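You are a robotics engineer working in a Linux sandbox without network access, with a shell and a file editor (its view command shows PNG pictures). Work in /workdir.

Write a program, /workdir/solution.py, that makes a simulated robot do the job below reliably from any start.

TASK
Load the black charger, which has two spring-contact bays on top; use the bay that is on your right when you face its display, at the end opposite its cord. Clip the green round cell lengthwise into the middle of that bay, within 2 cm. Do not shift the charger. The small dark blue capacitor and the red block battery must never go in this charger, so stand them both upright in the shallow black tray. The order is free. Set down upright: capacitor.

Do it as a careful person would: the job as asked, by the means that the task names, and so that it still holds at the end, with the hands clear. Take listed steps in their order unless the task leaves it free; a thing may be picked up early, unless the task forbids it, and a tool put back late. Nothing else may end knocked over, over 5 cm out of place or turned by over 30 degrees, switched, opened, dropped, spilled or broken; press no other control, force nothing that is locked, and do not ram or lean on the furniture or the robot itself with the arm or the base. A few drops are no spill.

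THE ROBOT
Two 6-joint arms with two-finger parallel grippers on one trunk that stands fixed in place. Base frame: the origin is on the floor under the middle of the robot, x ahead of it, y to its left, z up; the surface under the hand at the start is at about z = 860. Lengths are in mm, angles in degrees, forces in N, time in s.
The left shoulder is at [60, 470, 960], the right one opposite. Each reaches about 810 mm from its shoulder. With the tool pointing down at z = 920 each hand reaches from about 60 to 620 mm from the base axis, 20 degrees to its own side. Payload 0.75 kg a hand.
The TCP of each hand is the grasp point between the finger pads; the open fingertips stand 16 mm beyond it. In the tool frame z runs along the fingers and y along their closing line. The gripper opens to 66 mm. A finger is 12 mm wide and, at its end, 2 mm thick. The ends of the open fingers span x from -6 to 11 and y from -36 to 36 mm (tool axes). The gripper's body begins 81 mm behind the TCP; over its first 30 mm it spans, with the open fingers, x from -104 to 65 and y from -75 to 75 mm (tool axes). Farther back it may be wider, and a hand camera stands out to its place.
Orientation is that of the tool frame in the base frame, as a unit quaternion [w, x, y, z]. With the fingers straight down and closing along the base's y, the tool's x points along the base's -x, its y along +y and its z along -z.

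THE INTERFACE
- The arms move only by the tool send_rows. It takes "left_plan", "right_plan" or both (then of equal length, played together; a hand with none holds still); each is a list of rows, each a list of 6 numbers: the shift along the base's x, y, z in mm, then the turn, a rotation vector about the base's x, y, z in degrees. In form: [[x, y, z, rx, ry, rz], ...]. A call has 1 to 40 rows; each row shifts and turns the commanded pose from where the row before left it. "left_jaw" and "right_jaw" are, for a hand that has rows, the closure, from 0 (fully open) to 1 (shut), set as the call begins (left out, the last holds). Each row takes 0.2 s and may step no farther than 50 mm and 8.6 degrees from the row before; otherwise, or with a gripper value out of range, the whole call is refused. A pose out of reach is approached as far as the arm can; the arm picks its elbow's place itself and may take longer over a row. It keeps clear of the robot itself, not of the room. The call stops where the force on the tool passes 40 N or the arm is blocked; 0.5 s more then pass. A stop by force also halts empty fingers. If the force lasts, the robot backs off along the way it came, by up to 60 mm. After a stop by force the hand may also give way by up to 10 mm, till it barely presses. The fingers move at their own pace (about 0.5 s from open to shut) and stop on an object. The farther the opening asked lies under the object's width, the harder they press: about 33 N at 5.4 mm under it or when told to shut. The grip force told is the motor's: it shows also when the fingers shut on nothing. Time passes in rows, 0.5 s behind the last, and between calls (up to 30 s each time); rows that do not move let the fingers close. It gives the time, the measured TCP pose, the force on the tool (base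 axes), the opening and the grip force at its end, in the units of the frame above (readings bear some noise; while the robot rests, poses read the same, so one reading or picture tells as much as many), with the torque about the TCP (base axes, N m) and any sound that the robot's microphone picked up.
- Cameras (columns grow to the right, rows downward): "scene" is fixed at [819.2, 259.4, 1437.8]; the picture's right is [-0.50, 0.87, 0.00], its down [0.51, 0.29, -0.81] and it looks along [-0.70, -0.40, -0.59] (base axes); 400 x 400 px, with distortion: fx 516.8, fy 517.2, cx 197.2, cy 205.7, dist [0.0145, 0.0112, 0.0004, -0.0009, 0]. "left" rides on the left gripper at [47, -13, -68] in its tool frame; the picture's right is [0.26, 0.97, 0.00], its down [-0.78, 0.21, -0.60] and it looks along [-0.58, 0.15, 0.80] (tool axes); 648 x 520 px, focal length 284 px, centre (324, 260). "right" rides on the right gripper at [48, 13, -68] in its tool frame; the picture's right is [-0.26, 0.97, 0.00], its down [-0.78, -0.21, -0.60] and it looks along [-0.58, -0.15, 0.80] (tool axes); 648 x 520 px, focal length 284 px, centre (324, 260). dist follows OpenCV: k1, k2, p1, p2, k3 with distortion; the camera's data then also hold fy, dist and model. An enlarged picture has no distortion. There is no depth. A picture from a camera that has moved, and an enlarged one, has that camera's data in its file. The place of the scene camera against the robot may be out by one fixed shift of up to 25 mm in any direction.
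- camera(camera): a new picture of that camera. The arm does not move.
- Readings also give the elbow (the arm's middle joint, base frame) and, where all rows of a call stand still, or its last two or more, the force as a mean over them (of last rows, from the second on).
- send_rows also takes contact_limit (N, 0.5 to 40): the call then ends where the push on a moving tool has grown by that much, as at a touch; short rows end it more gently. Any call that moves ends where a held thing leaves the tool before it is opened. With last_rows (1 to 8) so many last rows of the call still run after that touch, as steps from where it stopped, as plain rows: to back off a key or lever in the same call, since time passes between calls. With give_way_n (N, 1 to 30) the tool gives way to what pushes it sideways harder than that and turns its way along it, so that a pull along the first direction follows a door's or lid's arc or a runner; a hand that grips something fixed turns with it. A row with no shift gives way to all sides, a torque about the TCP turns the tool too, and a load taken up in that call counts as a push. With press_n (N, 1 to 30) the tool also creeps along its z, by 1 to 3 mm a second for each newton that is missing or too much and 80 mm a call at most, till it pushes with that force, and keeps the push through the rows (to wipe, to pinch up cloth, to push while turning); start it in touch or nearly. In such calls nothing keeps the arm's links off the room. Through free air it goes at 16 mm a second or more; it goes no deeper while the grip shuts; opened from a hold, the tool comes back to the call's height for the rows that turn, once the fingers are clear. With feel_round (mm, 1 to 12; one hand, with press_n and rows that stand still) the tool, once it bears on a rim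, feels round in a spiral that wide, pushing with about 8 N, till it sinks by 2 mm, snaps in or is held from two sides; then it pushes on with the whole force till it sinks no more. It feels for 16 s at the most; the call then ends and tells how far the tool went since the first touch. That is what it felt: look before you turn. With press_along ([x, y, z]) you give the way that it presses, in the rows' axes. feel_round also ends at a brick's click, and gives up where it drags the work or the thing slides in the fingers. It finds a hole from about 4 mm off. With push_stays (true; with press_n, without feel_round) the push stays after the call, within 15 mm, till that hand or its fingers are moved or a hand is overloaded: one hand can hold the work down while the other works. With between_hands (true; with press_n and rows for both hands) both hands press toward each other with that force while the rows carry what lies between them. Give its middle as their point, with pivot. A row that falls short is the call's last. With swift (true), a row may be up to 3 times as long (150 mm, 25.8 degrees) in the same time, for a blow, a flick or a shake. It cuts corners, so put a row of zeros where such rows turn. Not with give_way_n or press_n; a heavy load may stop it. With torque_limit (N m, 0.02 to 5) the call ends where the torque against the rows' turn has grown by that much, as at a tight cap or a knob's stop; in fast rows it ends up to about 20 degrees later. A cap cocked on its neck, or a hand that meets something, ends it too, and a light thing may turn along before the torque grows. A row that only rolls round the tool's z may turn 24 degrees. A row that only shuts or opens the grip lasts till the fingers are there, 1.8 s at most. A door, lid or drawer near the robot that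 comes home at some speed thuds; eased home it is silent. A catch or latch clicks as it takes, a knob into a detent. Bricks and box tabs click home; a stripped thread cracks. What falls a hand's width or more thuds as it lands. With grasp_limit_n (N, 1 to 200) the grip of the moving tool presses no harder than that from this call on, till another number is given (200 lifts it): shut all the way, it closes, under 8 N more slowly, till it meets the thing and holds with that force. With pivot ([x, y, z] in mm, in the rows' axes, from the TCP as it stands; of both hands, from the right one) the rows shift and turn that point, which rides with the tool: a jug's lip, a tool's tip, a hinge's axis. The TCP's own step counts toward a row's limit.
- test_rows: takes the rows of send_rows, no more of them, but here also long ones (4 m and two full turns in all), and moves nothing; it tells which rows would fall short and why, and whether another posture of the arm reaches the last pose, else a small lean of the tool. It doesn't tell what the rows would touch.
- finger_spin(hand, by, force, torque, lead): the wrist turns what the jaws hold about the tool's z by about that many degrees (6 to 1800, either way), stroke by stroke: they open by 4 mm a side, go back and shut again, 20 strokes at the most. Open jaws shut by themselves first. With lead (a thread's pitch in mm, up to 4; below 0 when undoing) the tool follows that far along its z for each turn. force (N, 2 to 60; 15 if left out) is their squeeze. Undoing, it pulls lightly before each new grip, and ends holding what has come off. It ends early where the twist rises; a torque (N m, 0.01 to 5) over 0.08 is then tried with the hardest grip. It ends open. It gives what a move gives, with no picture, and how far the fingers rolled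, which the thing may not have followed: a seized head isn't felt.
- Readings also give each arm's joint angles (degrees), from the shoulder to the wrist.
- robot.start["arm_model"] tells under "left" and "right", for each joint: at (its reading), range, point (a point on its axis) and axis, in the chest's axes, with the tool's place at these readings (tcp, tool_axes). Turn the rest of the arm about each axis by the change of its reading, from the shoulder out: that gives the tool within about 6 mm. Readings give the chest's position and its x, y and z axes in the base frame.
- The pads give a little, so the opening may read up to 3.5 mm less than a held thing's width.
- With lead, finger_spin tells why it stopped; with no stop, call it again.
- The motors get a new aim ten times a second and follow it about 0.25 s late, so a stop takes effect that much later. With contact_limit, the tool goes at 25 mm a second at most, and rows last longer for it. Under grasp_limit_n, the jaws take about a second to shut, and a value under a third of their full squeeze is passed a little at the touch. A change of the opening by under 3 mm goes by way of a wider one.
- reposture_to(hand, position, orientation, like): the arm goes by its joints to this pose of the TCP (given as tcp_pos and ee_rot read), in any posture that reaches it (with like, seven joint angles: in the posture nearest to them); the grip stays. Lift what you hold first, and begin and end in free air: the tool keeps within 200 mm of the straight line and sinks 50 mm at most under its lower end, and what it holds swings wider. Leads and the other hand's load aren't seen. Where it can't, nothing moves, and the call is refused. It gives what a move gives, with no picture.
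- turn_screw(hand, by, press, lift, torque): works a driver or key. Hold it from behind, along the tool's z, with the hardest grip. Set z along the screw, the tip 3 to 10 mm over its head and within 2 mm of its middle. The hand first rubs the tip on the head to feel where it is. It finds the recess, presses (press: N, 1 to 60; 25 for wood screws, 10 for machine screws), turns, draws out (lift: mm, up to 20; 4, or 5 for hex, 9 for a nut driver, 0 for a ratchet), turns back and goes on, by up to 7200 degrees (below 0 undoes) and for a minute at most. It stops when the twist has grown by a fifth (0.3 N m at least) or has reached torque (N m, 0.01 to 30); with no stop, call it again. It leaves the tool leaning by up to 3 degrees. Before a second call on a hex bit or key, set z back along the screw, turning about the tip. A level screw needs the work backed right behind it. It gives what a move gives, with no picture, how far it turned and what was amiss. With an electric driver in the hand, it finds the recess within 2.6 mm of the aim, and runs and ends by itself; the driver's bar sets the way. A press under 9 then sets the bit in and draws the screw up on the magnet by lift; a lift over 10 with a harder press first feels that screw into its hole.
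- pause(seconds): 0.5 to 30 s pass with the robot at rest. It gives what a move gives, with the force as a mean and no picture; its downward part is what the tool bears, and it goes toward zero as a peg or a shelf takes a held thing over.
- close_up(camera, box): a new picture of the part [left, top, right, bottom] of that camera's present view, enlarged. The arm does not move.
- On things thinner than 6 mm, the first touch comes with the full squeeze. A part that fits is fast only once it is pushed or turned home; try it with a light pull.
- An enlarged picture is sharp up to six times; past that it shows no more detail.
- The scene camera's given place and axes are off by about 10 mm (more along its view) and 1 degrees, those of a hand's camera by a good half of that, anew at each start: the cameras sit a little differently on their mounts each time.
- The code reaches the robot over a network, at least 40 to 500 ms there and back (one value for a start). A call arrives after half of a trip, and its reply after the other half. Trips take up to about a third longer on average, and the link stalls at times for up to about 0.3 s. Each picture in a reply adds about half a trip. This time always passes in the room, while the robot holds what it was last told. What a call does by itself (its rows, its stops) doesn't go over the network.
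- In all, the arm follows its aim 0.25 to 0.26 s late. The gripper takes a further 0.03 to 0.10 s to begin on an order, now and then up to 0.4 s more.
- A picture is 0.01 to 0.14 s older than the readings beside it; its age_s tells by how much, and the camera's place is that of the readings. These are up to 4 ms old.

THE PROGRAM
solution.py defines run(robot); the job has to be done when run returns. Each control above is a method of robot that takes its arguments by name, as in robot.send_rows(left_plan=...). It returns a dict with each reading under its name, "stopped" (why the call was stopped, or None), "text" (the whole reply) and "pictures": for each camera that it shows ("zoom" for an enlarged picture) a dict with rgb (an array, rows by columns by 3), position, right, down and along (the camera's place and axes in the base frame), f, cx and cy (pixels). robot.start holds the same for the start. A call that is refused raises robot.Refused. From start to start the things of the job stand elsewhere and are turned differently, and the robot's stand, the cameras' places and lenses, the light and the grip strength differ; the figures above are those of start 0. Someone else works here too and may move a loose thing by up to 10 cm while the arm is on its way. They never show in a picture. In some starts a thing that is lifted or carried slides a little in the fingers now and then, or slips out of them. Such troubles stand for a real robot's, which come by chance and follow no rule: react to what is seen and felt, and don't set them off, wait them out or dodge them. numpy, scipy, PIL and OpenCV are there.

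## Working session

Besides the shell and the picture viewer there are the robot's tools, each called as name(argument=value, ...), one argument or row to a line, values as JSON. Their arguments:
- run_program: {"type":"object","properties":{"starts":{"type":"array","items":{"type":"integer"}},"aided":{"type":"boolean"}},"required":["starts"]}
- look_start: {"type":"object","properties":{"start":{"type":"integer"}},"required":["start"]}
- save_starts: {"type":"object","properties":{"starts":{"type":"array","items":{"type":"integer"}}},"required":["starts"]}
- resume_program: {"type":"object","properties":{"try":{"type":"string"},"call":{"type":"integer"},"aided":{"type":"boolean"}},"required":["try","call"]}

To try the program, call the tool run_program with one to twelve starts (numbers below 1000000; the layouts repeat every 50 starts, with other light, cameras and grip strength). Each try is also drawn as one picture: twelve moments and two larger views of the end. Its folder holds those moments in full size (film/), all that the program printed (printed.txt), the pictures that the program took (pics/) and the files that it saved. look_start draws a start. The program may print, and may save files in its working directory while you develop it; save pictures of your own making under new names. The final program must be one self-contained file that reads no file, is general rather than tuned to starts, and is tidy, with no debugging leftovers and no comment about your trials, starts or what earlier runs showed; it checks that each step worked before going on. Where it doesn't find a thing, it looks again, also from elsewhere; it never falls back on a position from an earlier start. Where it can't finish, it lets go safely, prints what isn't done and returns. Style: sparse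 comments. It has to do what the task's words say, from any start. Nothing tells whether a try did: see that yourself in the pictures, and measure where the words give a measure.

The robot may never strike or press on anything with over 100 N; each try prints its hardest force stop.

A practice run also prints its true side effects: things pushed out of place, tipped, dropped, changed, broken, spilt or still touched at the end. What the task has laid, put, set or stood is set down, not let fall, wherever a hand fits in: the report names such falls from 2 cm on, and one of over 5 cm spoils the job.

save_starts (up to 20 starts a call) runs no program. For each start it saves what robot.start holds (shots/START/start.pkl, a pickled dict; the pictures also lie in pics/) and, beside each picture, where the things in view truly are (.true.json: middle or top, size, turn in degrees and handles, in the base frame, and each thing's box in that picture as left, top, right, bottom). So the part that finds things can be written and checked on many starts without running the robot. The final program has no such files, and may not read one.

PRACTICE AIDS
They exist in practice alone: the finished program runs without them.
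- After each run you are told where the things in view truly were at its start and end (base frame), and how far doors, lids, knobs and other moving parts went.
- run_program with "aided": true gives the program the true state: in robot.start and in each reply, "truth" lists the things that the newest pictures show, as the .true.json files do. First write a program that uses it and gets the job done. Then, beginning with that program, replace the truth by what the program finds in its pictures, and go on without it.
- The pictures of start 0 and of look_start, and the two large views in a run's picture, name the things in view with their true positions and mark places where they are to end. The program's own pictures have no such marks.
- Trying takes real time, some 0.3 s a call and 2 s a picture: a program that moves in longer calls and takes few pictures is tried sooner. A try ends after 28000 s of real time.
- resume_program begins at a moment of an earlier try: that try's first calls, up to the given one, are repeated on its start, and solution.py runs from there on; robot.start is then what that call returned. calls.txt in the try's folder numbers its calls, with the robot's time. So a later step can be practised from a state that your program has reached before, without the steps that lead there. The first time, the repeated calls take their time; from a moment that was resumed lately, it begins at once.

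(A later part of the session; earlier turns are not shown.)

```bash
cd /workdir && cat src/10_geom.py src/20_view.py src/30_arm.py
```

```text
"""Clips the green cell into the charger's right bay and stands the capacitor and the block battery in the tray."""
import itertools

import cv2
import numpy as np
from scipy.spatial.transform import Rotation

X, Y, Z = np.eye(3)
TABLE = 860.0
HANDS = ("left", "right")


class Trouble(Exception):
    pass


# ---------------------------------------------------------------- geometry

def unit(v):
    v = np.asarray(v, float)
    return v / np.maximum(np.linalg.norm(v, axis=-1, keepdims=True), 1e-12)


def turn(degrees):
    """Rotation matrix of a rotation vector in degrees."""
    v = np.radians(np.asarray(degrees, float))
    x, y, z = unit(v)
    angle, k = np.linalg.norm(v), np.array([[0, -z, y], [z, 0, -x], [-y, x, 0]])
    return np.eye(3) + np.sin(angle) * k + (1 - np.cos(angle)) * k @ k


def turn_of(matrix):
    return Rotation.from_matrix(matrix).as_rotvec(degrees=True)


def angle_between(a, b):
    return np.degrees(np.arccos(np.clip(unit(a) @ unit(b), -1, 1)))


def turn_between(a, b):
    return turn(unit(np.cross(a, b)) * angle_between(a, b))


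def heading(v):
    return np.degrees(np.arctan2(v[1], v[0]))


class Pose:
    def __init__(self, p=(0, 0, 0), R=np.eye(3)):
        self.p, self.R = np.array(p, float), np.array(R, float)

    def __matmul__(self, other):
        return Pose(self.R @ other.p + self.p, self.R @ other.R)

    def __call__(self, points):
        return np.asarray(points, float) @ self.R.T + self.p

    def inverse(self):
        return Pose(-self.R.T @ self.p, self.R.T)

    def moved(self, shift=(0, 0, 0), degrees=(0, 0, 0)):
        return Pose(self.p + shift, turn(degrees) @ self.R)

    def step_to(self, other):
        return np.r_[other.p - self.p, turn_of(other.R @ self.R.T)]


class Box:
    def __init__(self, pose, low, high):
        self.pose, self.low, self.high = pose, np.array(low, float), np.array(high, float)
        self.top = pose(box_corners(low, high))[:, 2].max()

    def distance(self, points):
        local = (points - self.pose.p) @ self.pose.R
        return np.linalg.norm(np.maximum(np.maximum(local - self.high, self.low - local), 0), axis=-1)


def level_grid(low, high, z, step):
    x, y = np.meshgrid(np.arange(low[0], high[0], step), np.arange(low[1], high[1], step))
    return np.dstack([x, y, np.full_like(x, z, dtype=float)])


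def box_corners(low, high):
    return np.array(list(itertools.product(*zip(low, high))), float)


def ring(radius, z, count=24):
    a = np.linspace(0, 2 * np.pi, count, endpoint=False)
    return np.c_[radius * np.cos(a), radius * np.sin(a), np.full(count, z)]


def rounded_rectangle(half_x, half_y, radius, z):
    arc = ring(radius, z, 16) @ turn(Z * 11.25).T
    return arc + np.sign(arc) * [half_x - radius, half_y - radius, 0]


# ---------------------------------------------------------------- pictures

TABLE_TINT = np.exp([0.16, 0.0, -0.30])
MIXES = {"grey": (-2.0, 0, 1.5), "green": (-2.0, 2.0, 0), "red": (2.0, -2.0, 0),
         "blue": (-2.2, 0, 2.2), "light": (0.33, 0.33, 0.33), "dark": (-0.5, -0.5, 0.25)}


def table_colour(rgb):
    """Median colour of the tan bench top in a picture."""
    log = np.log(rgb[::3, ::3].astype(np.float32) + 6)
    a, b = log[..., 0] - log[..., 1], log[..., 1] - log[..., 2]
    tan = (a > 0.02) & (a < 0.35) & (b > 0.14) & (b < 0.55) & (log[..., 1] > 4.2)
    return np.exp(np.median(log[tan], axis=0)) if tan.mean() > 0.03 else None


def camera_pose(picture):
    axes = np.transpose([picture[name] for name in ("right", "down", "along")])
    return Pose(picture["position"], Rotation.from_matrix(axes).as_matrix())


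class View:
    """A picture, white-balanced on the bench top, with its camera's pose."""

    def __init__(self, picture, pose, table):
        self.pose, self.f = pose, picture["f"]
        self.centre = np.array([picture["cx"], picture["cy"]], float)
        rgb = picture["rgb"]
        if "dist" in picture:
            lens = np.array([[self.f, 0, self.centre[0]], [0, self.f, self.centre[1]], [0, 0, 1]])
            rgb = cv2.undistort(rgb, lens, np.array(picture["dist"], float))
        seen = table_colour(rgb)
        level = table[1] if seen is None else seen[1]
        gain = TABLE_TINT * table[1] / table / level
        self.rgb = (cv2.GaussianBlur(rgb.astype(np.float32), (0, 0), 0.8) + 6) * gain.astype(np.float32)
        self.size = np.array(rgb.shape[1::-1])
        self.hidden = np.zeros(rgb.shape[:2], np.uint8)

    def project(self, points):
        v = (np.asarray(points, float) - self.pose.p) @ self.pose.R
        return v[..., :2] / np.maximum(v[..., 2:], 1.0) * self.f + self.centre

    def ray(self, pixels):
        v = (np.asarray(pixels, float) - self.centre) / self.f
        return np.concatenate([v, np.ones_like(v[..., :1])], axis=-1) @ self.pose.R.T

    def on_level(self, pixels, z):
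        ray = self.ray(pixels)
        return self.pose.p + ray * (z - self.pose.p[2]) / np.minimum(ray[..., 2:], -1e-3)

    def scale(self, point):
        """Pixels per mm at a point."""
        return self.f / max((point - self.pose.p) @ self.pose.R[:, 2], 1.0)

    def channel(self, name):
        return self.rgb @ np.float32(MIXES[name])

    def mask(self, name):
        red, green, blue = np.moveaxis(np.log(self.rgb), -1, 0)
        a, b = red - green, green - blue
        return {"green": lambda: (a < -0.2) & (b > 0.08) & (b < 0.75),
                "red": lambda: (a > 0.45) & (b < 0.5),
                "blue": lambda: (b < -0.14) & (a > -0.22) & (a < 0.15) & (green < -0.35),
                "grey": lambda: ((a + b < 0.24) | (green < -0.95)) & (a < 0.3) & (a > -0.15) & (b > -0.2),
                "bench": lambda: (a > -0.02) & (a < 0.4) & (a + b > 0.24) & (green > -0.9)}[name]()

    def sample(self, image, pixels, outside=np.nan):
        xy = np.float32(pixels - 0.5)
        return cv2.remap(np.float32(image), xy[..., 0], xy[..., 1], cv2.INTER_LINEAR, borderValue=outside)

    def sees(self, points):
        pixels = self.project(np.atleast_2d(points))
        return self.sample(self.hidden, pixels[None], 1)[0] == 0

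    def fill(self, image, points, margin=0.0):
        hull = cv2.convexHull(np.int32(np.clip(self.project(points), -4000, 4000)))
        cv2.fillConvexPoly(image, hull, 1)
        if margin >= 0.5:
            cv2.polylines(image, [hull], True, 1, int(2 * margin))
        return image

    def hide(self, points, margin=0.0):
        self.fill(self.hidden, points, margin)


def along(a, b, channel, inside, spacing=3.0, trim=1.0):
    """Sample points on a straight edge; the channel is high towards `inside`, or has any step if that is None."""
    a, b = np.array(a, float), np.array(b, float)
    length, way = np.linalg.norm(b - a), unit(b - a)
    count = max(1, round((length - 2 * trim) / spacing))
    return [(a + way * (trim + (length - 2 * trim) * (i + 0.5) / count), way, channel, inside) for i in range(count)]


def outline(points, eye, channel, spacing=3.0):
    """Sample points on the outline of a convex body as seen from `eye`."""
    middle = points.mean(axis=0)
    view = (points - eye) @ turn_between(Z, unit(middle - eye))
    hull = points[cv2.convexHull(np.float32(1000 * view[:, :2] / view[:, 2:]), returnPoints=False)[:, 0]]
    return [sample for a, b in zip(hull, np.roll(hull, 1, axis=0))
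            for sample in along(a, b, channel, middle, spacing / np.linalg.norm(np.cross(unit(b - a), unit(a - eye))), 0)]


def find_edges(view, pose, samples, reach, least):
    """For each sample, the nearest strong step across its edge: model points, normals, pixels found, number visible."""
    points, ways = (np.array([s[i] for s in samples]) for i in (0, 1))
    signed = np.array([s[3] is not None for s in samples])
    inside = np.array([s[0] if s[3] is None else s[3] for s in samples])
    channels = np.array([s[2] for s in samples])
    pixels = view.project(pose(points))
    normals = unit(view.project(pose(points + 0.1 * ways)) - pixels) @ [[0, -1], [1, 0]]
    normals[np.sum(normals * (view.project(pose(points + 0.02 * (inside - points))) - pixels), axis=1) > 0] *= -1
    offsets = np.arange(-reach - 2, reach + 2.01, 0.5)
    lines = pixels[:, None] + offsets[None, :, None] * normals[:, None]
    profile = np.zeros(lines.shape[:2], np.float32)
    for name in set(channels):
        profile[channels == name] = view.sample(view.channel(name), lines[channels == name])
    profile[view.sample(view.hidden, lines, 1) > 0] = np.nan
    steps, offsets = profile[:, :-6] - profile[:, 6:], offsets[3:-3]
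    visible = np.isfinite(steps[:, len(offsets) // 2])
    steps = np.nan_to_num(np.where(signed[:, None], steps, np.abs(steps)))
    score = np.sqrt(np.maximum(steps, 0)) * (1 - 0.4 * (offsets / offsets[-1]) ** 2)
    best = score.argmax(axis=1)
    peak = steps[np.arange(len(best)), best]
    weight = np.maximum(steps - 0.6 * peak[:, None], 0) * (np.abs(offsets - offsets[best, None]) <= 2.5)
    found = pixels + normals * (weight @ offsets / np.maximum(weight.sum(axis=1), 1e-9))[:, None]
    good = visible & (peak > least) & (best > 0) & (best < len(offsets) - 1)
    return points[good], normals[good], found[good], visible.sum()


class Fit:
    def __init__(self, pose, share=0.0, count=0, information=np.zeros((6, 6))):
        self.pose, self.share, self.count, self.information = pose, share, count, information


def fit_edges(view, pose, model, spread, reaches, least=0.1):
    """Moves a model onto the picture's edges; `spread` is the doubt in its pose (mm, degrees), `reaches` in mm."""
    start, prior = pose, np.diag(1 / np.square(spread)) if np.ndim(spread) == 1 else np.linalg.inv(spread)
    for reach in reaches:
        reach = max(reach * view.scale(pose.p), 2.0)
        points, normals, found, visible = find_edges(view, pose, model(pose.inverse()(view.pose.p)), reach, least)
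        if len(points) < 8:
            return Fit(start)
        for width in (max(reach / share, 1.0) for share in (1, 1.5, 2, 3, 4)):
            def miss(trial):
                return np.sum((view.project(trial(points)) - found) * normals, axis=1)
            error = miss(pose)
            slopes = np.array([miss(pose.moved(d[:3], d[3:])) - error for d in 0.01 * np.eye(6)]).T / 0.01
            weight = 1 / (1 + (error / width) ** 2) ** 2 / (3 + width)
            information = slopes.T @ (slopes * weight[:, None])
            step = -np.linalg.solve(information + prior, slopes.T @ (weight * error) + prior @ start.step_to(pose))
            pose = pose.moved(step[:3], step[3:])
    count = int(np.sum(np.abs(error) < max(1.5, 0.42 * view.scale(pose.p))))
    return Fit(pose, count / max(visible, 1), count, information)



# ---------------------------------------------------------------- arms

JOINTS = [0, 1, 3, 4, 5, 6]
DOWN = turn(Y * 180)
TIP_AT = np.array([3.5, 0.0, 17.0])
FULL_OPENING = 66.0
LONGEST_STRETCH = 583.0
STIFFNESS = np.radians([100, 265, 227, 40, 50, 15]) * 1000


def finger(opening, side, height=62.0):
    """Corners of one finger in the tip frame, whose origin lies between the fingertips."""
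    return np.array([(x, side * (opening / 2 + y), -h) for h in (0, height)
                     for x in (5 + 0.194 * h, -5 - 0.353 * h) for y in (0.1 * h, 1.6 + 0.457 * h)])


def knuckle(opening, side):
    """The rounded base of a finger."""
    section = np.vstack([ring(19, 0, 12)[:, :2] + [2, -66], [[-40, -55], [-40, -100]]])
    return np.array([(x, side * (opening / 2 + y), z) for x, z in section for y in (11, 66)])


class Arm:
    """Kinematics and motion of one arm. Poses are true poses of the tip frame; joint angles are as read."""

    def __init__(self, robot, name):
        self.robot, self.name, self.sign = robot, name, 1 if name == "left" else -1
        model = robot.start["arm_model"][name]
        chest = Pose(robot.start["chest position"], np.transpose(robot.start["chest axes"]))
        self.at, self.range = np.array(model["at"])[JOINTS], np.array(model["range"])[JOINTS]
        self.pivots = chest(np.array(model["point"])[JOINTS])
        self.axes = unit(np.array(model["axis"])[JOINTS] @ chest.R.T)
        self.rest = chest @ Pose(model["tcp"], Rotation.from_matrix(np.transpose(model["tool_axes"])).as_matrix())
        self.shoulder, self.waist_sign = self.pivots[1], np.sign(self.axes[0, 2])
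        self.roll_sign = np.sign(self.axes[5] @ self.rest.R[:, 2])
        self.errors = np.zeros(12)
        self.play_side, self.push, self.halted = np.zeros(6), np.zeros(3), None
        self.load, self.held = None, None
        self.read(robot.start)
        self.mount = self.tip.inverse() @ camera_pose(robot.start["pictures"][name])

    def read(self, reply):
        w, x, y, z = reply[self.name + "_ee_rot"]
        pose = Pose(reply[self.name + "_tcp_pos"], Rotation.from_quat([x, y, z, w]).as_matrix())
        self.q = self.invert(pose, np.array(reply[self.name + "_joint angles"])[JOINTS])
        self.opening = reply[self.name + "_grip_width"]

    def chain(self, q):
        """TCP pose for joint angles, with each joint's axis and a point on it."""
        link, axes, pivots = Pose(), [], []
        for axis, pivot, angle in zip(self.axes, self.pivots, q - self.at):
            axes.append(link.R @ axis)
            pivots.append(link(pivot))
            rotation = turn(axis * angle)
            link = link @ Pose(pivot - rotation @ pivot, rotation)
        return link @ self.rest, np.array(axes), np.array(pivots)

    def invert(self, goal, q):
        for _ in range(30):
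            pose, axes, pivots = self.chain(q)
            miss = pose.step_to(goal) * [1, 1, 1, 3, 3, 3]
            if np.abs(miss).max() < 0.01:
                break
            slopes = np.vstack([np.radians(np.cross(axes, pose.p - pivots)).T, 3 * axes.T])
            step = np.linalg.solve(slopes.T @ slopes + 1e-3 * np.eye(6), slopes.T @ miss)
            q = q + step * min(1, 20 / np.abs(step).max())
        return q

    def tip_at(self, q, errors=None):
        errors = self.errors if errors is None else errors
        return self.chain(q + errors[:6])[0] @ Pose(TIP_AT + errors[6:9], turn(errors[9:]))

    @property
    def tip(self):
        return self.tip_at(self.q)

    def solve(self, pose, seed=None):
        """Joint angles for a tip pose, or None where the arm can't take it."""
        tcp = pose @ Pose(TIP_AT + self.errors[6:9], turn(self.errors[9:])).inverse()
        if seed is None:
            seed = np.array([self.waist_sign * heading(tcp.p - self.shoulder), 15, 75, 0, 80, 0])
            seed[5] = turn_of(self.chain(seed)[0].R.T @ tcp.R)[2] * self.roll_sign
            q = self.invert(tcp, seed) - self.errors[:6]
            q[5] = (q[5] + 180) % 360 - 180
        else:
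            q = self.invert(tcp, seed + self.errors[:6]) - self.errors[:6]
        exact = np.abs(self.tip_at(q).step_to(pose)).max() < 0.5
        return q if exact and np.all(q > self.range[:, 0] + 4) and np.all(q < self.range[:, 1] - 4) else None

    def stretch(self, positions, pointing):
        """Distance from the shoulder to the wrist."""
        return np.linalg.norm(positions - pointing * (200 + TIP_AT[2]) - self.shoulder, axis=-1)

    def above(self, pose, height, way=Z):
        """A pose raised by a height along a way, and drawn in where it would otherwise stretch the arm too far."""
        limit = max(self.stretch(pose.p, pose.R[:, 2]), LONGEST_STRETCH - 10)
        pose = pose.moved(way * height / way[2])
        excess = max(self.stretch(pose.p, pose.R[:, 2]) - limit, 0)
        return pose.moved(1.08 * excess * unit((self.shoulder - pose.p) * [1, 1, 0]))

    def backed(self, pose, height):
        return self.above(pose, height, pose.R[:, 2])

    def aim(self, q, side, push):
        """The command that holds the joints at q against their sag and friction while the tip pushes with a force."""
        pose, axes, pivots = self.chain(q)
        wrist, hand = (-np.cross(axes, lever)[:, 2] for lever in ((pivots[4] - pivots) / 100, pose.R[:, 2]))
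        sag = wrist * [0, 0.25, 0.16, 0, 0, 0] + hand * [0, 0.35, 0, 0.75, 0.72, 0]
        play = np.array([0.14, 0.52 + 0.14 * wrist[1], 0.42, 0.12, 0.28, 0.12])
        strain = np.cross(axes, pose(TIP_AT) - pivots) @ push / STIFFNESS
        return self.chain(q - sag + side * play + strain)[0]

    def line(self, q, goal, speed, bend=np.zeros(3)):
        """Joint angles along a line to a tip pose, one set for each row; the wrist rolls the way its range allows."""
        start = self.tip_at(q)
        end = self.solve(goal, q if np.linalg.norm(start.step_to(goal)[3:]) < 30 else None)
        if end is None:
            raise Trouble(f"the {self.name} hand can't reach {goal.p.round()}")
        roll = turn_of((turn_between(start.R[:, 2], goal.R[:, 2]) @ start.R).T @ goal.R)[2]
        by_joints = (end[5] - q[5]) * self.roll_sign - (end[0] - q[0]) * self.waist_sign
        roll += 360 * round((by_joints - roll) / 360)
        lean = turn_of(goal.R @ turn(-Z * roll) @ start.R.T)
        rows = max(np.linalg.norm(goal.p - start.p + 3 * bend) / (0.2 * speed), (abs(roll) + np.linalg.norm(lean)) / 7)
        shares = np.linspace(0, 1, int(rows) + 2)[1:]
        if rows > 1:
            shares = np.r_[shares[0] / 3, shares[:-1], 1 - shares[0] / 3, 1]
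        path = [q]
        for t in shares:
            pose = Pose(start.p + t * (goal.p - start.p + 4 * (1 - t) * bend), turn(t * lean) @ start.R @ turn(Z * t * roll))
            step = self.solve(pose, path[-1])
            if step is None:
                return [q + t * (end - q) for t in shares]
            path.append(step)
        return path[1:]

    def send(self, rows, **options):
        reply = self.robot.send_rows(**{self.name + "_plan": [[float(v) for v in row] for row in rows]}, **options)
        self.read(reply)
        return reply

    def play(self, path, push=np.zeros(3), aimed=None, **options):
        """Sends a path of joint angles as rows; along it the tip's push goes over to the given force (N).

        `aimed` are the joint angles last aimed at, for a hand that something keeps from getting there."""
        q, side = self.q if aimed is None else aimed, self.play_side
        command, rows = self.halted or self.aim(q, side, self.push), []
        for point, force in zip(path, np.linspace(self.push, push, len(path) + 1)[1:]):
            side = np.where(np.abs(point - q) > 0.04, np.sign(point - q), side)
            target, q = self.aim(point, side, force), point
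            step = command.step_to(target)
            parts = int(max(np.linalg.norm(step[:3]) / 49, np.linalg.norm(step[3:]) / 8.5)) + 1
            rows += [step / parts] * parts
            command = target
        self.play_side, self.push, self.halted = side, push, None
        for first in range(0, len(rows), 40):
            stopped = self.send(rows[first:first + 40], **options)["stopped"]
            if stopped:
                self.play_side, self.push, self.halted = np.zeros(6), np.zeros(3), self.chain(self.q)[0]
                raise Trouble(f"the {self.name} hand was stopped: {stopped}")

    def move(self, *goals, speed=150.0, **options):
        path = [self.q]
        for goal in goals:
            path += self.line(path[-1], goal, speed)
        self.play(path[1:], **options)

    def nudge(self, miss, weights):
        """One small correction, by those joints that spoil it least with their friction."""
        _, axes, pivots = self.chain(self.q)
        slopes = np.vstack([np.radians(np.cross(axes, self.tip.p - pivots)).T, axes.T]) * weights[:, None]
        choices = []
        for moving in itertools.product((0, 1), repeat=6):
            used = slopes * moving
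            step = np.linalg.solve(used.T @ used + 0.01 * np.eye(6), used.T @ miss)
            scatter = np.where(step * self.play_side > 0, 0.05, [0.1, 0.2, 0.25, 0.12, 0.15, 0.12])
            choices.append((np.sum((miss - used @ step) ** 2) + np.sum((used * scatter) ** 2), step))
        self.play([self.q + min(choices, key=lambda choice: choice[0])[1]])

    def settle(self, goal, within, tries, vertical=0.7):
        """Corrects what the soft joints left over; `vertical` is how much the height counts."""
        weights = np.array([1, 1, vertical, 0.5, 0.5, 0.5])
        for _ in range(tries):
            miss = self.tip.step_to(goal) * weights
            if np.linalg.norm(miss) > within:
                self.nudge(miss, weights)

    def jaw(self, opening):
        return {self.name + "_jaw": float(np.clip(1 - opening / FULL_OPENING, 0, 1))}

    def grip(self, opening, rows=1, **options):
        self.send([np.zeros(6)] * rows, **self.jaw(opening), **options)
```

```bash
cd /workdir && cat src/40_fixtures.py src/50_things.py
```

```text
# ---------------------------------------------------------------- charger and tray

class Fixture:
    """Something that stays level on the bench. Its frame lies in the middle of its top; `place` is x, y and heading."""

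    def __init__(self):
        self.place, self.known = np.zeros(3), False
        self.body = box_corners((*-self.half, -self.height), (*self.half, 0))

    def pose_at(self, place):
        return Pose((place[0], place[1], TABLE + self.height), turn(Z * place[2]))

    @property
    def pose(self):
        return self.pose_at(self.place)

    @property
    def box(self):
        return Box(self.pose, self.body[0], self.body[-1])

    def covers(self, point, margin=0.0):
        return self.known and np.all(np.abs(self.pose.inverse()(point)[:2]) < self.half + margin)

    def outline(self, eye):
        """Top or bottom edge of each side. A side seen at a glancing angle mirrors the bench, so its top edge shows."""
        samples = []
        for normal, way in ((X, Y), (-X, Y), (Y, X), (-Y, X)):
            facing = unit(eye - normal * self.top) @ normal
            for corner, used in ((self.top, facing < 0.4), (self.foot, facing > 0.22)):
                middle = (normal + Z) * corner
                if used:
                    samples += along(middle - way * corner, middle + way * corner, "grey", self.top * Z - 8 * Z, 4.0, self.radius)
        return samples

    def search(self, view, count=3):
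        """Places where a grey patch of this size lies on the bench, the likeliest first."""
        grid = level_grid((140, -620), (720, 620), TABLE + self.height / 2, 4)
        evidence = (np.float32(view.mask("grey")) - view.mask("bench")) * (view.hidden == 0)
        evidence = view.sample(evidence, view.project(grid), 0)
        patch = level_grid((-128, -128), (129, 129), 0, 4)
        scores = []
        for yaw in range(0, 180, 10):
            outside = (np.abs(patch @ turn(Z * yaw))[..., :2] - self.half).max(axis=-1)
            core, rim = outside < -2, (outside > 10) & (outside < 32)
            scores.append(cv2.filter2D(evidence, -1, np.float32(core / core.sum() - rim / rim.sum())))
        best, yaws, poses = np.max(scores, axis=0), 10 * np.argmax(scores, axis=0), []
        while len(poses) < count and best.max() > 0.7:
            index = np.unravel_index(best.argmax(), best.shape)
            poses.append(self.pose_at((*grid[index][:2], yaws[index])))
            best[np.linalg.norm(grid - grid[index], axis=-1) < 70] = 0
        return poses

    def fit(self, view, guess, slack):
        """`slack` is the doubt that the arm's errors leave in a pose seen there."""
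        spread = np.minimum([14, 14, 14, 4, 4, 6], 1.5 * slack + [14, 14, 1, 0.4, 0.4, 6])
        rough = fit_edges(view, guess, self.rough_edges, spread, [14, 8, 5, 3])
        return fit_edges(view, rough.pose, self.edges, 2 * spread, [2.5, 1.5, 1, 0.6])


class Tray(Fixture):
    name, half, height, floor = "tray", np.array([75.0, 55.0]), 22.0, TABLE + 3.8
    top, foot, radius = np.array([74.5, 54.5, -0.5]), np.array([74.0, 54.0, -20.0]), 10.0
    least_share, least_count, blur = 0.72, 45, np.array([1.2] * 3 + [0.8] * 3)

    def edges(self, eye):
        return self.outline(eye)

    rough_edges = edges

    def walls(self):
        ends = [Box(self.pose, (x - 2, -55, -22), (x + 2, 55, 0)) for x in (-73, 73)]
        return ends + [Box(self.pose, (-75, y - 2, -22), (75, y + 2, 0)) for y in (-53, 53)]

    def guesses(self, view, guess):
        flipped = self.known and guess.R[:, 0] @ self.pose.R[:, 0] < 0
        return [guess @ Pose(shift, turn(Z * 180 * flipped)) for shift in (0 * X, 24 * X, -24 * X, 24 * Y, -24 * Y)]


class Charger(Fixture):
    """The display faces its -y; the cord and the two plus marks are at its +y, so the right bay lies at +x."""

    name, half, height, floor = "charger", np.array([42.0, 48.0]), 42.5, TABLE + 42.5
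    top, foot, radius = np.array([41.8, 47.7, -0.3]), np.array([41.4, 47.6, -38.0]), 4.0
    marks = np.array([[-17.5, 34.36, 0], [17.5, 34.36, 0]])
    least_share, least_count, blur = 0.65, 55, np.array([0.4] * 3 + [0.2] * 3)

    @property
    def seated(self):
        """Pose of a cell clipped into the right bay, plus to plus."""
        return self.pose @ Pose((17.5, 0, 0.5), turn(-X * 90))

    @property
    def laid(self):
        """Pose of a cell with its plus end down against the contact and its minus end just over the spring's ramp."""
        return self.pose @ Pose((17.5, 0.4, 8.5), turn(-X * 104))

    def mark_edges(self):
        samples = []
        for mark, quarter in itertools.product(self.marks, range(4)):
            stroke, side = turn(Z * 90 * quarter)[:, :2].T
            for flank in (mark - 0.79 * side, mark + 0.79 * side):
                samples += along(flank + 1.1 * stroke, flank + 2.7 * stroke, "light", mark + 2 * stroke, 0.8, 0)
            samples.append((mark + 3.09 * stroke, side, "light", mark))
        return samples

    def rough_edges(self, eye):
        return self.outline(eye) + self.mark_edges()[::2]

    def edges(self, eye):
        samples = self.outline(eye) + self.mark_edges()
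        for x, outward in ((-26.24, -1), (-8.7, 1), (8.7, -1), (26.24, 1)):
            if (eye[0] - x) * outward < -0.12 * eye[2]:
                samples += along((x, -23, -0.2), (x, 23, -0.2), "light", np.array([x + 9 * outward, 0, 0]), 4.0)
        return samples

    def guesses(self, view, guess):
        """Poses in which two white marks of the right size and spacing lie on a grey box."""
        size = int(1.6 * view.scale(guess.p)) * 2 + 3
        light = view.channel("light")
        ground = cv2.morphologyEx(light, cv2.MORPH_OPEN, np.ones((size, size), np.uint8))
        white = (light - ground > 0.3) & (light > 1.45 * ground) & (light > 0.7) & (np.abs(view.channel("red")) < 0.7)
        _, _, stats, centres = cv2.connectedComponentsWithStats(np.uint8(white & (view.hidden == 0)))
        grey = np.where(view.hidden, np.nan, view.mask("grey"))

        def greyness(points):
            return np.nanmean(np.r_[0, view.sample(grey, view.project(points)[None])[0]])

        marks, hits = [], []
        for (_, _, width, height, area), centre in zip(stats[1:], centres[1:] + 0.5):
            point = view.on_level(centre, guess.p[2])
            scale = view.scale(point)
            if 3 < max(width, height) / scale < 11 and 3 < area / scale ** 2 < 40 and greyness(point + ring(6, 0)) > 0.75:
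                marks.append(point)
        top = level_grid((-36, -42), (37, 43), 0, 12).reshape(-1, 3)
        for a, b in itertools.permutations(marks[:40], 2):
            if 30 < np.linalg.norm(b - a) < 40:
                middle = (a + b) / 2
                pose = Pose(middle, turn(Z * heading(b - a))) @ Pose(-self.marks.mean(axis=0))
                if greyness(pose(top)) > 0.8:
                    body, grown = (view.fill(np.zeros_like(view.hidden), pose(self.body), m * view.scale(middle)) for m in (0, 8))
                    hits.append((np.nanmean(grey[body > 0]) - np.nanmean(np.r_[1, grey[grown > body]]), pose))
        poses = [pose for _, pose in sorted(hits, key=lambda hit: -hit[0])]
        if not self.known:
            return poses[:4]
        return [pose for pose in poses if pose.R[:, 1] @ self.pose.R[:, 1] > 0.5][:3] + [Pose(guess.p, self.pose.R)]


# ---------------------------------------------------------------- the three loose things

LYING = turn(Y * 90)
STRADDLE = 8.0


class Thing:
    """Its z runs from its foot to its silver end. `paint` is its coloured body, `silver` are points on its bare metal."""

    def __init__(self):
        self.pose, self.relays = None, 0
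        self.presses, self.felt_home, self.clipped = 0, False, False

    @property
    def upright(self):
        return self.pose.R[2, 2] > 0.95

    def bottom(self, pose):
        return pose(self.paint)[:, 2].min()

    @property
    def body(self):
        return box_corners(self.low, self.high)

    def edges(self, eye):
        return outline(self.paint, eye, self.channel, 1.5)

    def blobs(self, view):
        """Pixels of each patch of its colour that has about its size, the best match first."""
        mask = np.uint8(view.mask(self.colour) & (view.hidden == 0))
        gap = int(1.5 * view.scale(view.on_level(view.size / 2, TABLE))) * 2 + 1
        count, labels, stats, centres = cv2.connectedComponentsWithStats(cv2.dilate(mask, np.ones((gap, gap), np.uint8)))
        found = []
        for label in np.argsort(-stats[1:, 4])[:60] + 1:
            pixels = np.float32(np.argwhere((labels == label) & (mask > 0))[:, ::-1] + 0.5)
            point = view.on_level(centres[label], TABLE + 10)
            share = cv2.contourArea(cv2.convexHull(pixels)) / view.scale(point) ** 2 / self.area
            if len(pixels) > 8 and 0.12 < share < 4 and 130 < point[0] < 600 and abs(point[1]) < 600:
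                found.append((abs(np.log(share)), pixels))
        return [pixels for _, pixels in sorted(found, key=lambda blob: blob[0])]

    def shine(self, view, pose):
        """Share of its bare metal that shows as such, less the share that shows in its colour; 0 where none is in sight."""
        points, normals = pose(self.silver[:, :3]), self.silver[:, 3:] @ pose.R.T
        points = points[(np.sum(unit(view.pose.p - points) * normals, axis=1) > 0.2) & view.sees(points)]
        if len(points) < 2:
            return 0.0
        red, green, blue = np.log(np.maximum(view.sample(view.rgb, view.project(points)[None], 1)[0], 0.01)).T
        return 2 * np.mean((np.abs(red - green) < 0.16) & (np.abs(green - blue - 0.04) < 0.14) & (green > -0.55)) - 0.7

    def match(self, view, pixels, floors, slack):
        """The resting pose that best explains a patch of its colour, or None."""
        shown = cv2.fillConvexPoly(np.zeros_like(view.hidden), cv2.convexHull(np.int32(pixels)), 1)
        clear = view.hidden[::3, ::3] == 0
        shown = (shown[::3, ::3] > 0) & clear
        middle = 3 * np.argwhere(shown).mean(axis=0)[::-1]

        def drawn(pose):
            return (view.fill(np.zeros_like(view.hidden), pose(self.paint))[::3, ::3] > 0) & clear

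        def overlap(pose):
            body = drawn(pose)
            return np.sum(body & shown) / np.sum(body | shown)

        guesses = []
        for floor, (rest, yaws) in itertools.product(floors, self.rests):
            for yaw in yaws:
                rotation = turn(Z * yaw) @ rest
                level = floor - self.bottom(Pose(R=rotation))
                pose = Pose(view.on_level(middle, level), rotation)
                body = drawn(pose)
                if body.any():
                    pose = pose.moved(pose.p - view.on_level(3 * np.argwhere(body).mean(axis=0)[::-1], level))
                    guesses.append((overlap(pose) + 0.1 * self.shine(view, pose), pose))
        results = []
        for _, guess in sorted(guesses, key=lambda guess: -guess[0])[:5]:
            fit = fit_edges(view, guess, self.edges, slack * [0, 0, 1, 1, 1, 0] + [5, 5, 1, 0.3, 0.3, 15], [4, 2.5, 1.5, 1])
            if fit.share > 0.6 and fit.count > 12 and overlap(fit.pose) > 0.5 and view.sees(fit.pose(self.paint)).mean() > 0.6:
                results.append((overlap(fit.pose) + fit.share + 0.2 * self.shine(view, fit.pose), fit.pose))
        return max(results, key=lambda result: result[0], default=(0, None))[1]


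class Grasp:
    """The tip's pose in a thing's frame: swung from end-on by `swing`, and `depth` past the point `level` on its axis."""

    def __init__(self, swing, level, depth, width, spare, spin=0, cost=0.0):
        rotation = turn(Z * spin) @ turn(Y * swing) @ DOWN
        self.pose, self.width = Pose(Z * level + rotation[:, 2] * depth, rotation), width
        self.opening, self.cost = width + spare, cost + 1.5 * (spare < 12)


def side_on(swings, reach):
    """Swing, level and depth of grasps on a lying thing, with the lowest corner of the tips `reach` below its axis."""
    return [(side * swing, 0, (reach - 5 * abs(np.cos(np.radians(swing)))) / np.sin(np.radians(swing)))
            for swing in swings for side in (1, -1)]


def straddle(swing):
    """The tip's pose in the cell's frame with the corners of both fingers on the middle of its back."""
    rotation = turn(Y * swing) @ DOWN
    corner = min((5 * side * rotation[:, 0] for side in (1, -1)), key=lambda corner: corner[0] * swing)
    return Pose((5.75 * np.sign(swing), 0, 0) - corner * (abs(swing) != 90), rotation)


def around(radius, heights):
    """Points on a cylinder with their normals."""
    return np.vstack([np.c_[ring(radius, z, 16), ring(1, 0, 16)] for z in heights])


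def on_top(points):
    return np.c_[points, np.tile(Z, (len(points), 1))]


class Cell(Thing):
    name, colour, channel, area = "cell", "green", "green", 550
    paint = np.vstack([ring(6.6, -25.1), ring(7, -24.6), ring(7, 14.5)])
    low, high = np.array([-7, -7, -25]), np.array([7, 7, 25])
    silver = around(7, (17, 21))
    rests = [(LYING, range(0, 360, 15))]
    turns = [turn(Z * spin) for spin in range(0, 360, 5)]
    grasps = [Grasp(*hold, 14, spare, cost=cost) for reach, cost in ((4.5, 0), (3, 0.8))
              for hold in side_on(range(50, 131, 10), reach) for spare in (16, 8)]
    straddles = [straddle(side * swing) for swing in range(50, 131, 10) for side in (1, -1)]

    def edges(self, eye):
        band = ring(7, 14.5)
        seam = [sample for a, b in zip(band, np.roll(band, 1, axis=0)) if unit((a + b) * [1, 1, 0]) @ unit(eye - a) > 0.3
                for sample in along(a, b, "green", (a + b) / 2 - Z, 1.0, 0)]
        return [sample for sample in super().edges(eye) if sample[0][2] < 14] + seam


class Capacitor(Thing):
    name, colour, channel, area = "capacitor", "blue", "grey", 330
    paint, disc = np.vstack([ring(7.8, -12.3), ring(7.8, 11.6), ring(7.05, 12.3)]), ring(6.2, 12.2)
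    low, high = np.array([-7.7, -7.7, -12.3]), np.array([7.7, 7.7, 18.7])
    silver = on_top(ring(4, 12.2, 12))
    rests = [(np.eye(3), [0]), (LYING, range(0, 360, 15))]
    turns, stances = [turn(Z * spin) for spin in range(0, 360, 10)], [np.eye(3)]
    holds = [(swing, 2, 5) for swing in range(-30, 31, 15)] + [(swing, 3, 2) for swing in (-50, -45, -40, 40, 45, 50)]
    grasps = [Grasp(*hold, 15, spare) for hold in holds + side_on((70, 90, 110), 4.5) for spare in (20, 9)]

    def edges(self, eye):
        rim = outline(self.disc, eye, "light", 1.5) if unit(eye - 12 * Z)[2] > 0.3 else []
        return super().edges(eye) + rim


class Battery(Thing):
    name, colour, channel, area = "battery", "red", "red", 1000
    paint = np.vstack([rounded_rectangle(12.85, 8.7, 2.9, z) for z in (-22, 22)])
    low, high = np.array([-13, -9, -22]), np.array([13, 9, 26])
    silver = np.vstack([part + [x, 0, 0, 0, 0, 0] for x in (-6.4, 6.4) for part in (around(2.5, [24.2]), on_top(ring(1.5, 25.5, 6)))])
    rests = [(np.eye(3), range(0, 180, 15)), (LYING, range(0, 360, 15)), (LYING @ turn(Z * 90), range(0, 360, 15))]
    turns, stances = [np.eye(3), turn(Z * 180)], [turn(Z * yaw) for yaw in range(0, 180, 15)]
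    holds = [(swing, 6, 6) for swing in range(-30, 31, 15)] + [(swing, 4, 3) for swing in (-50, -45, -40, 40, 45, 50)]
    grasps = [Grasp(*hold, width, spare, spin) for hold in holds + side_on((70, 90, 110), 6)
              for width, spin in ((17.5, 0), (26, 90)) for spare in (20, 9)]
```

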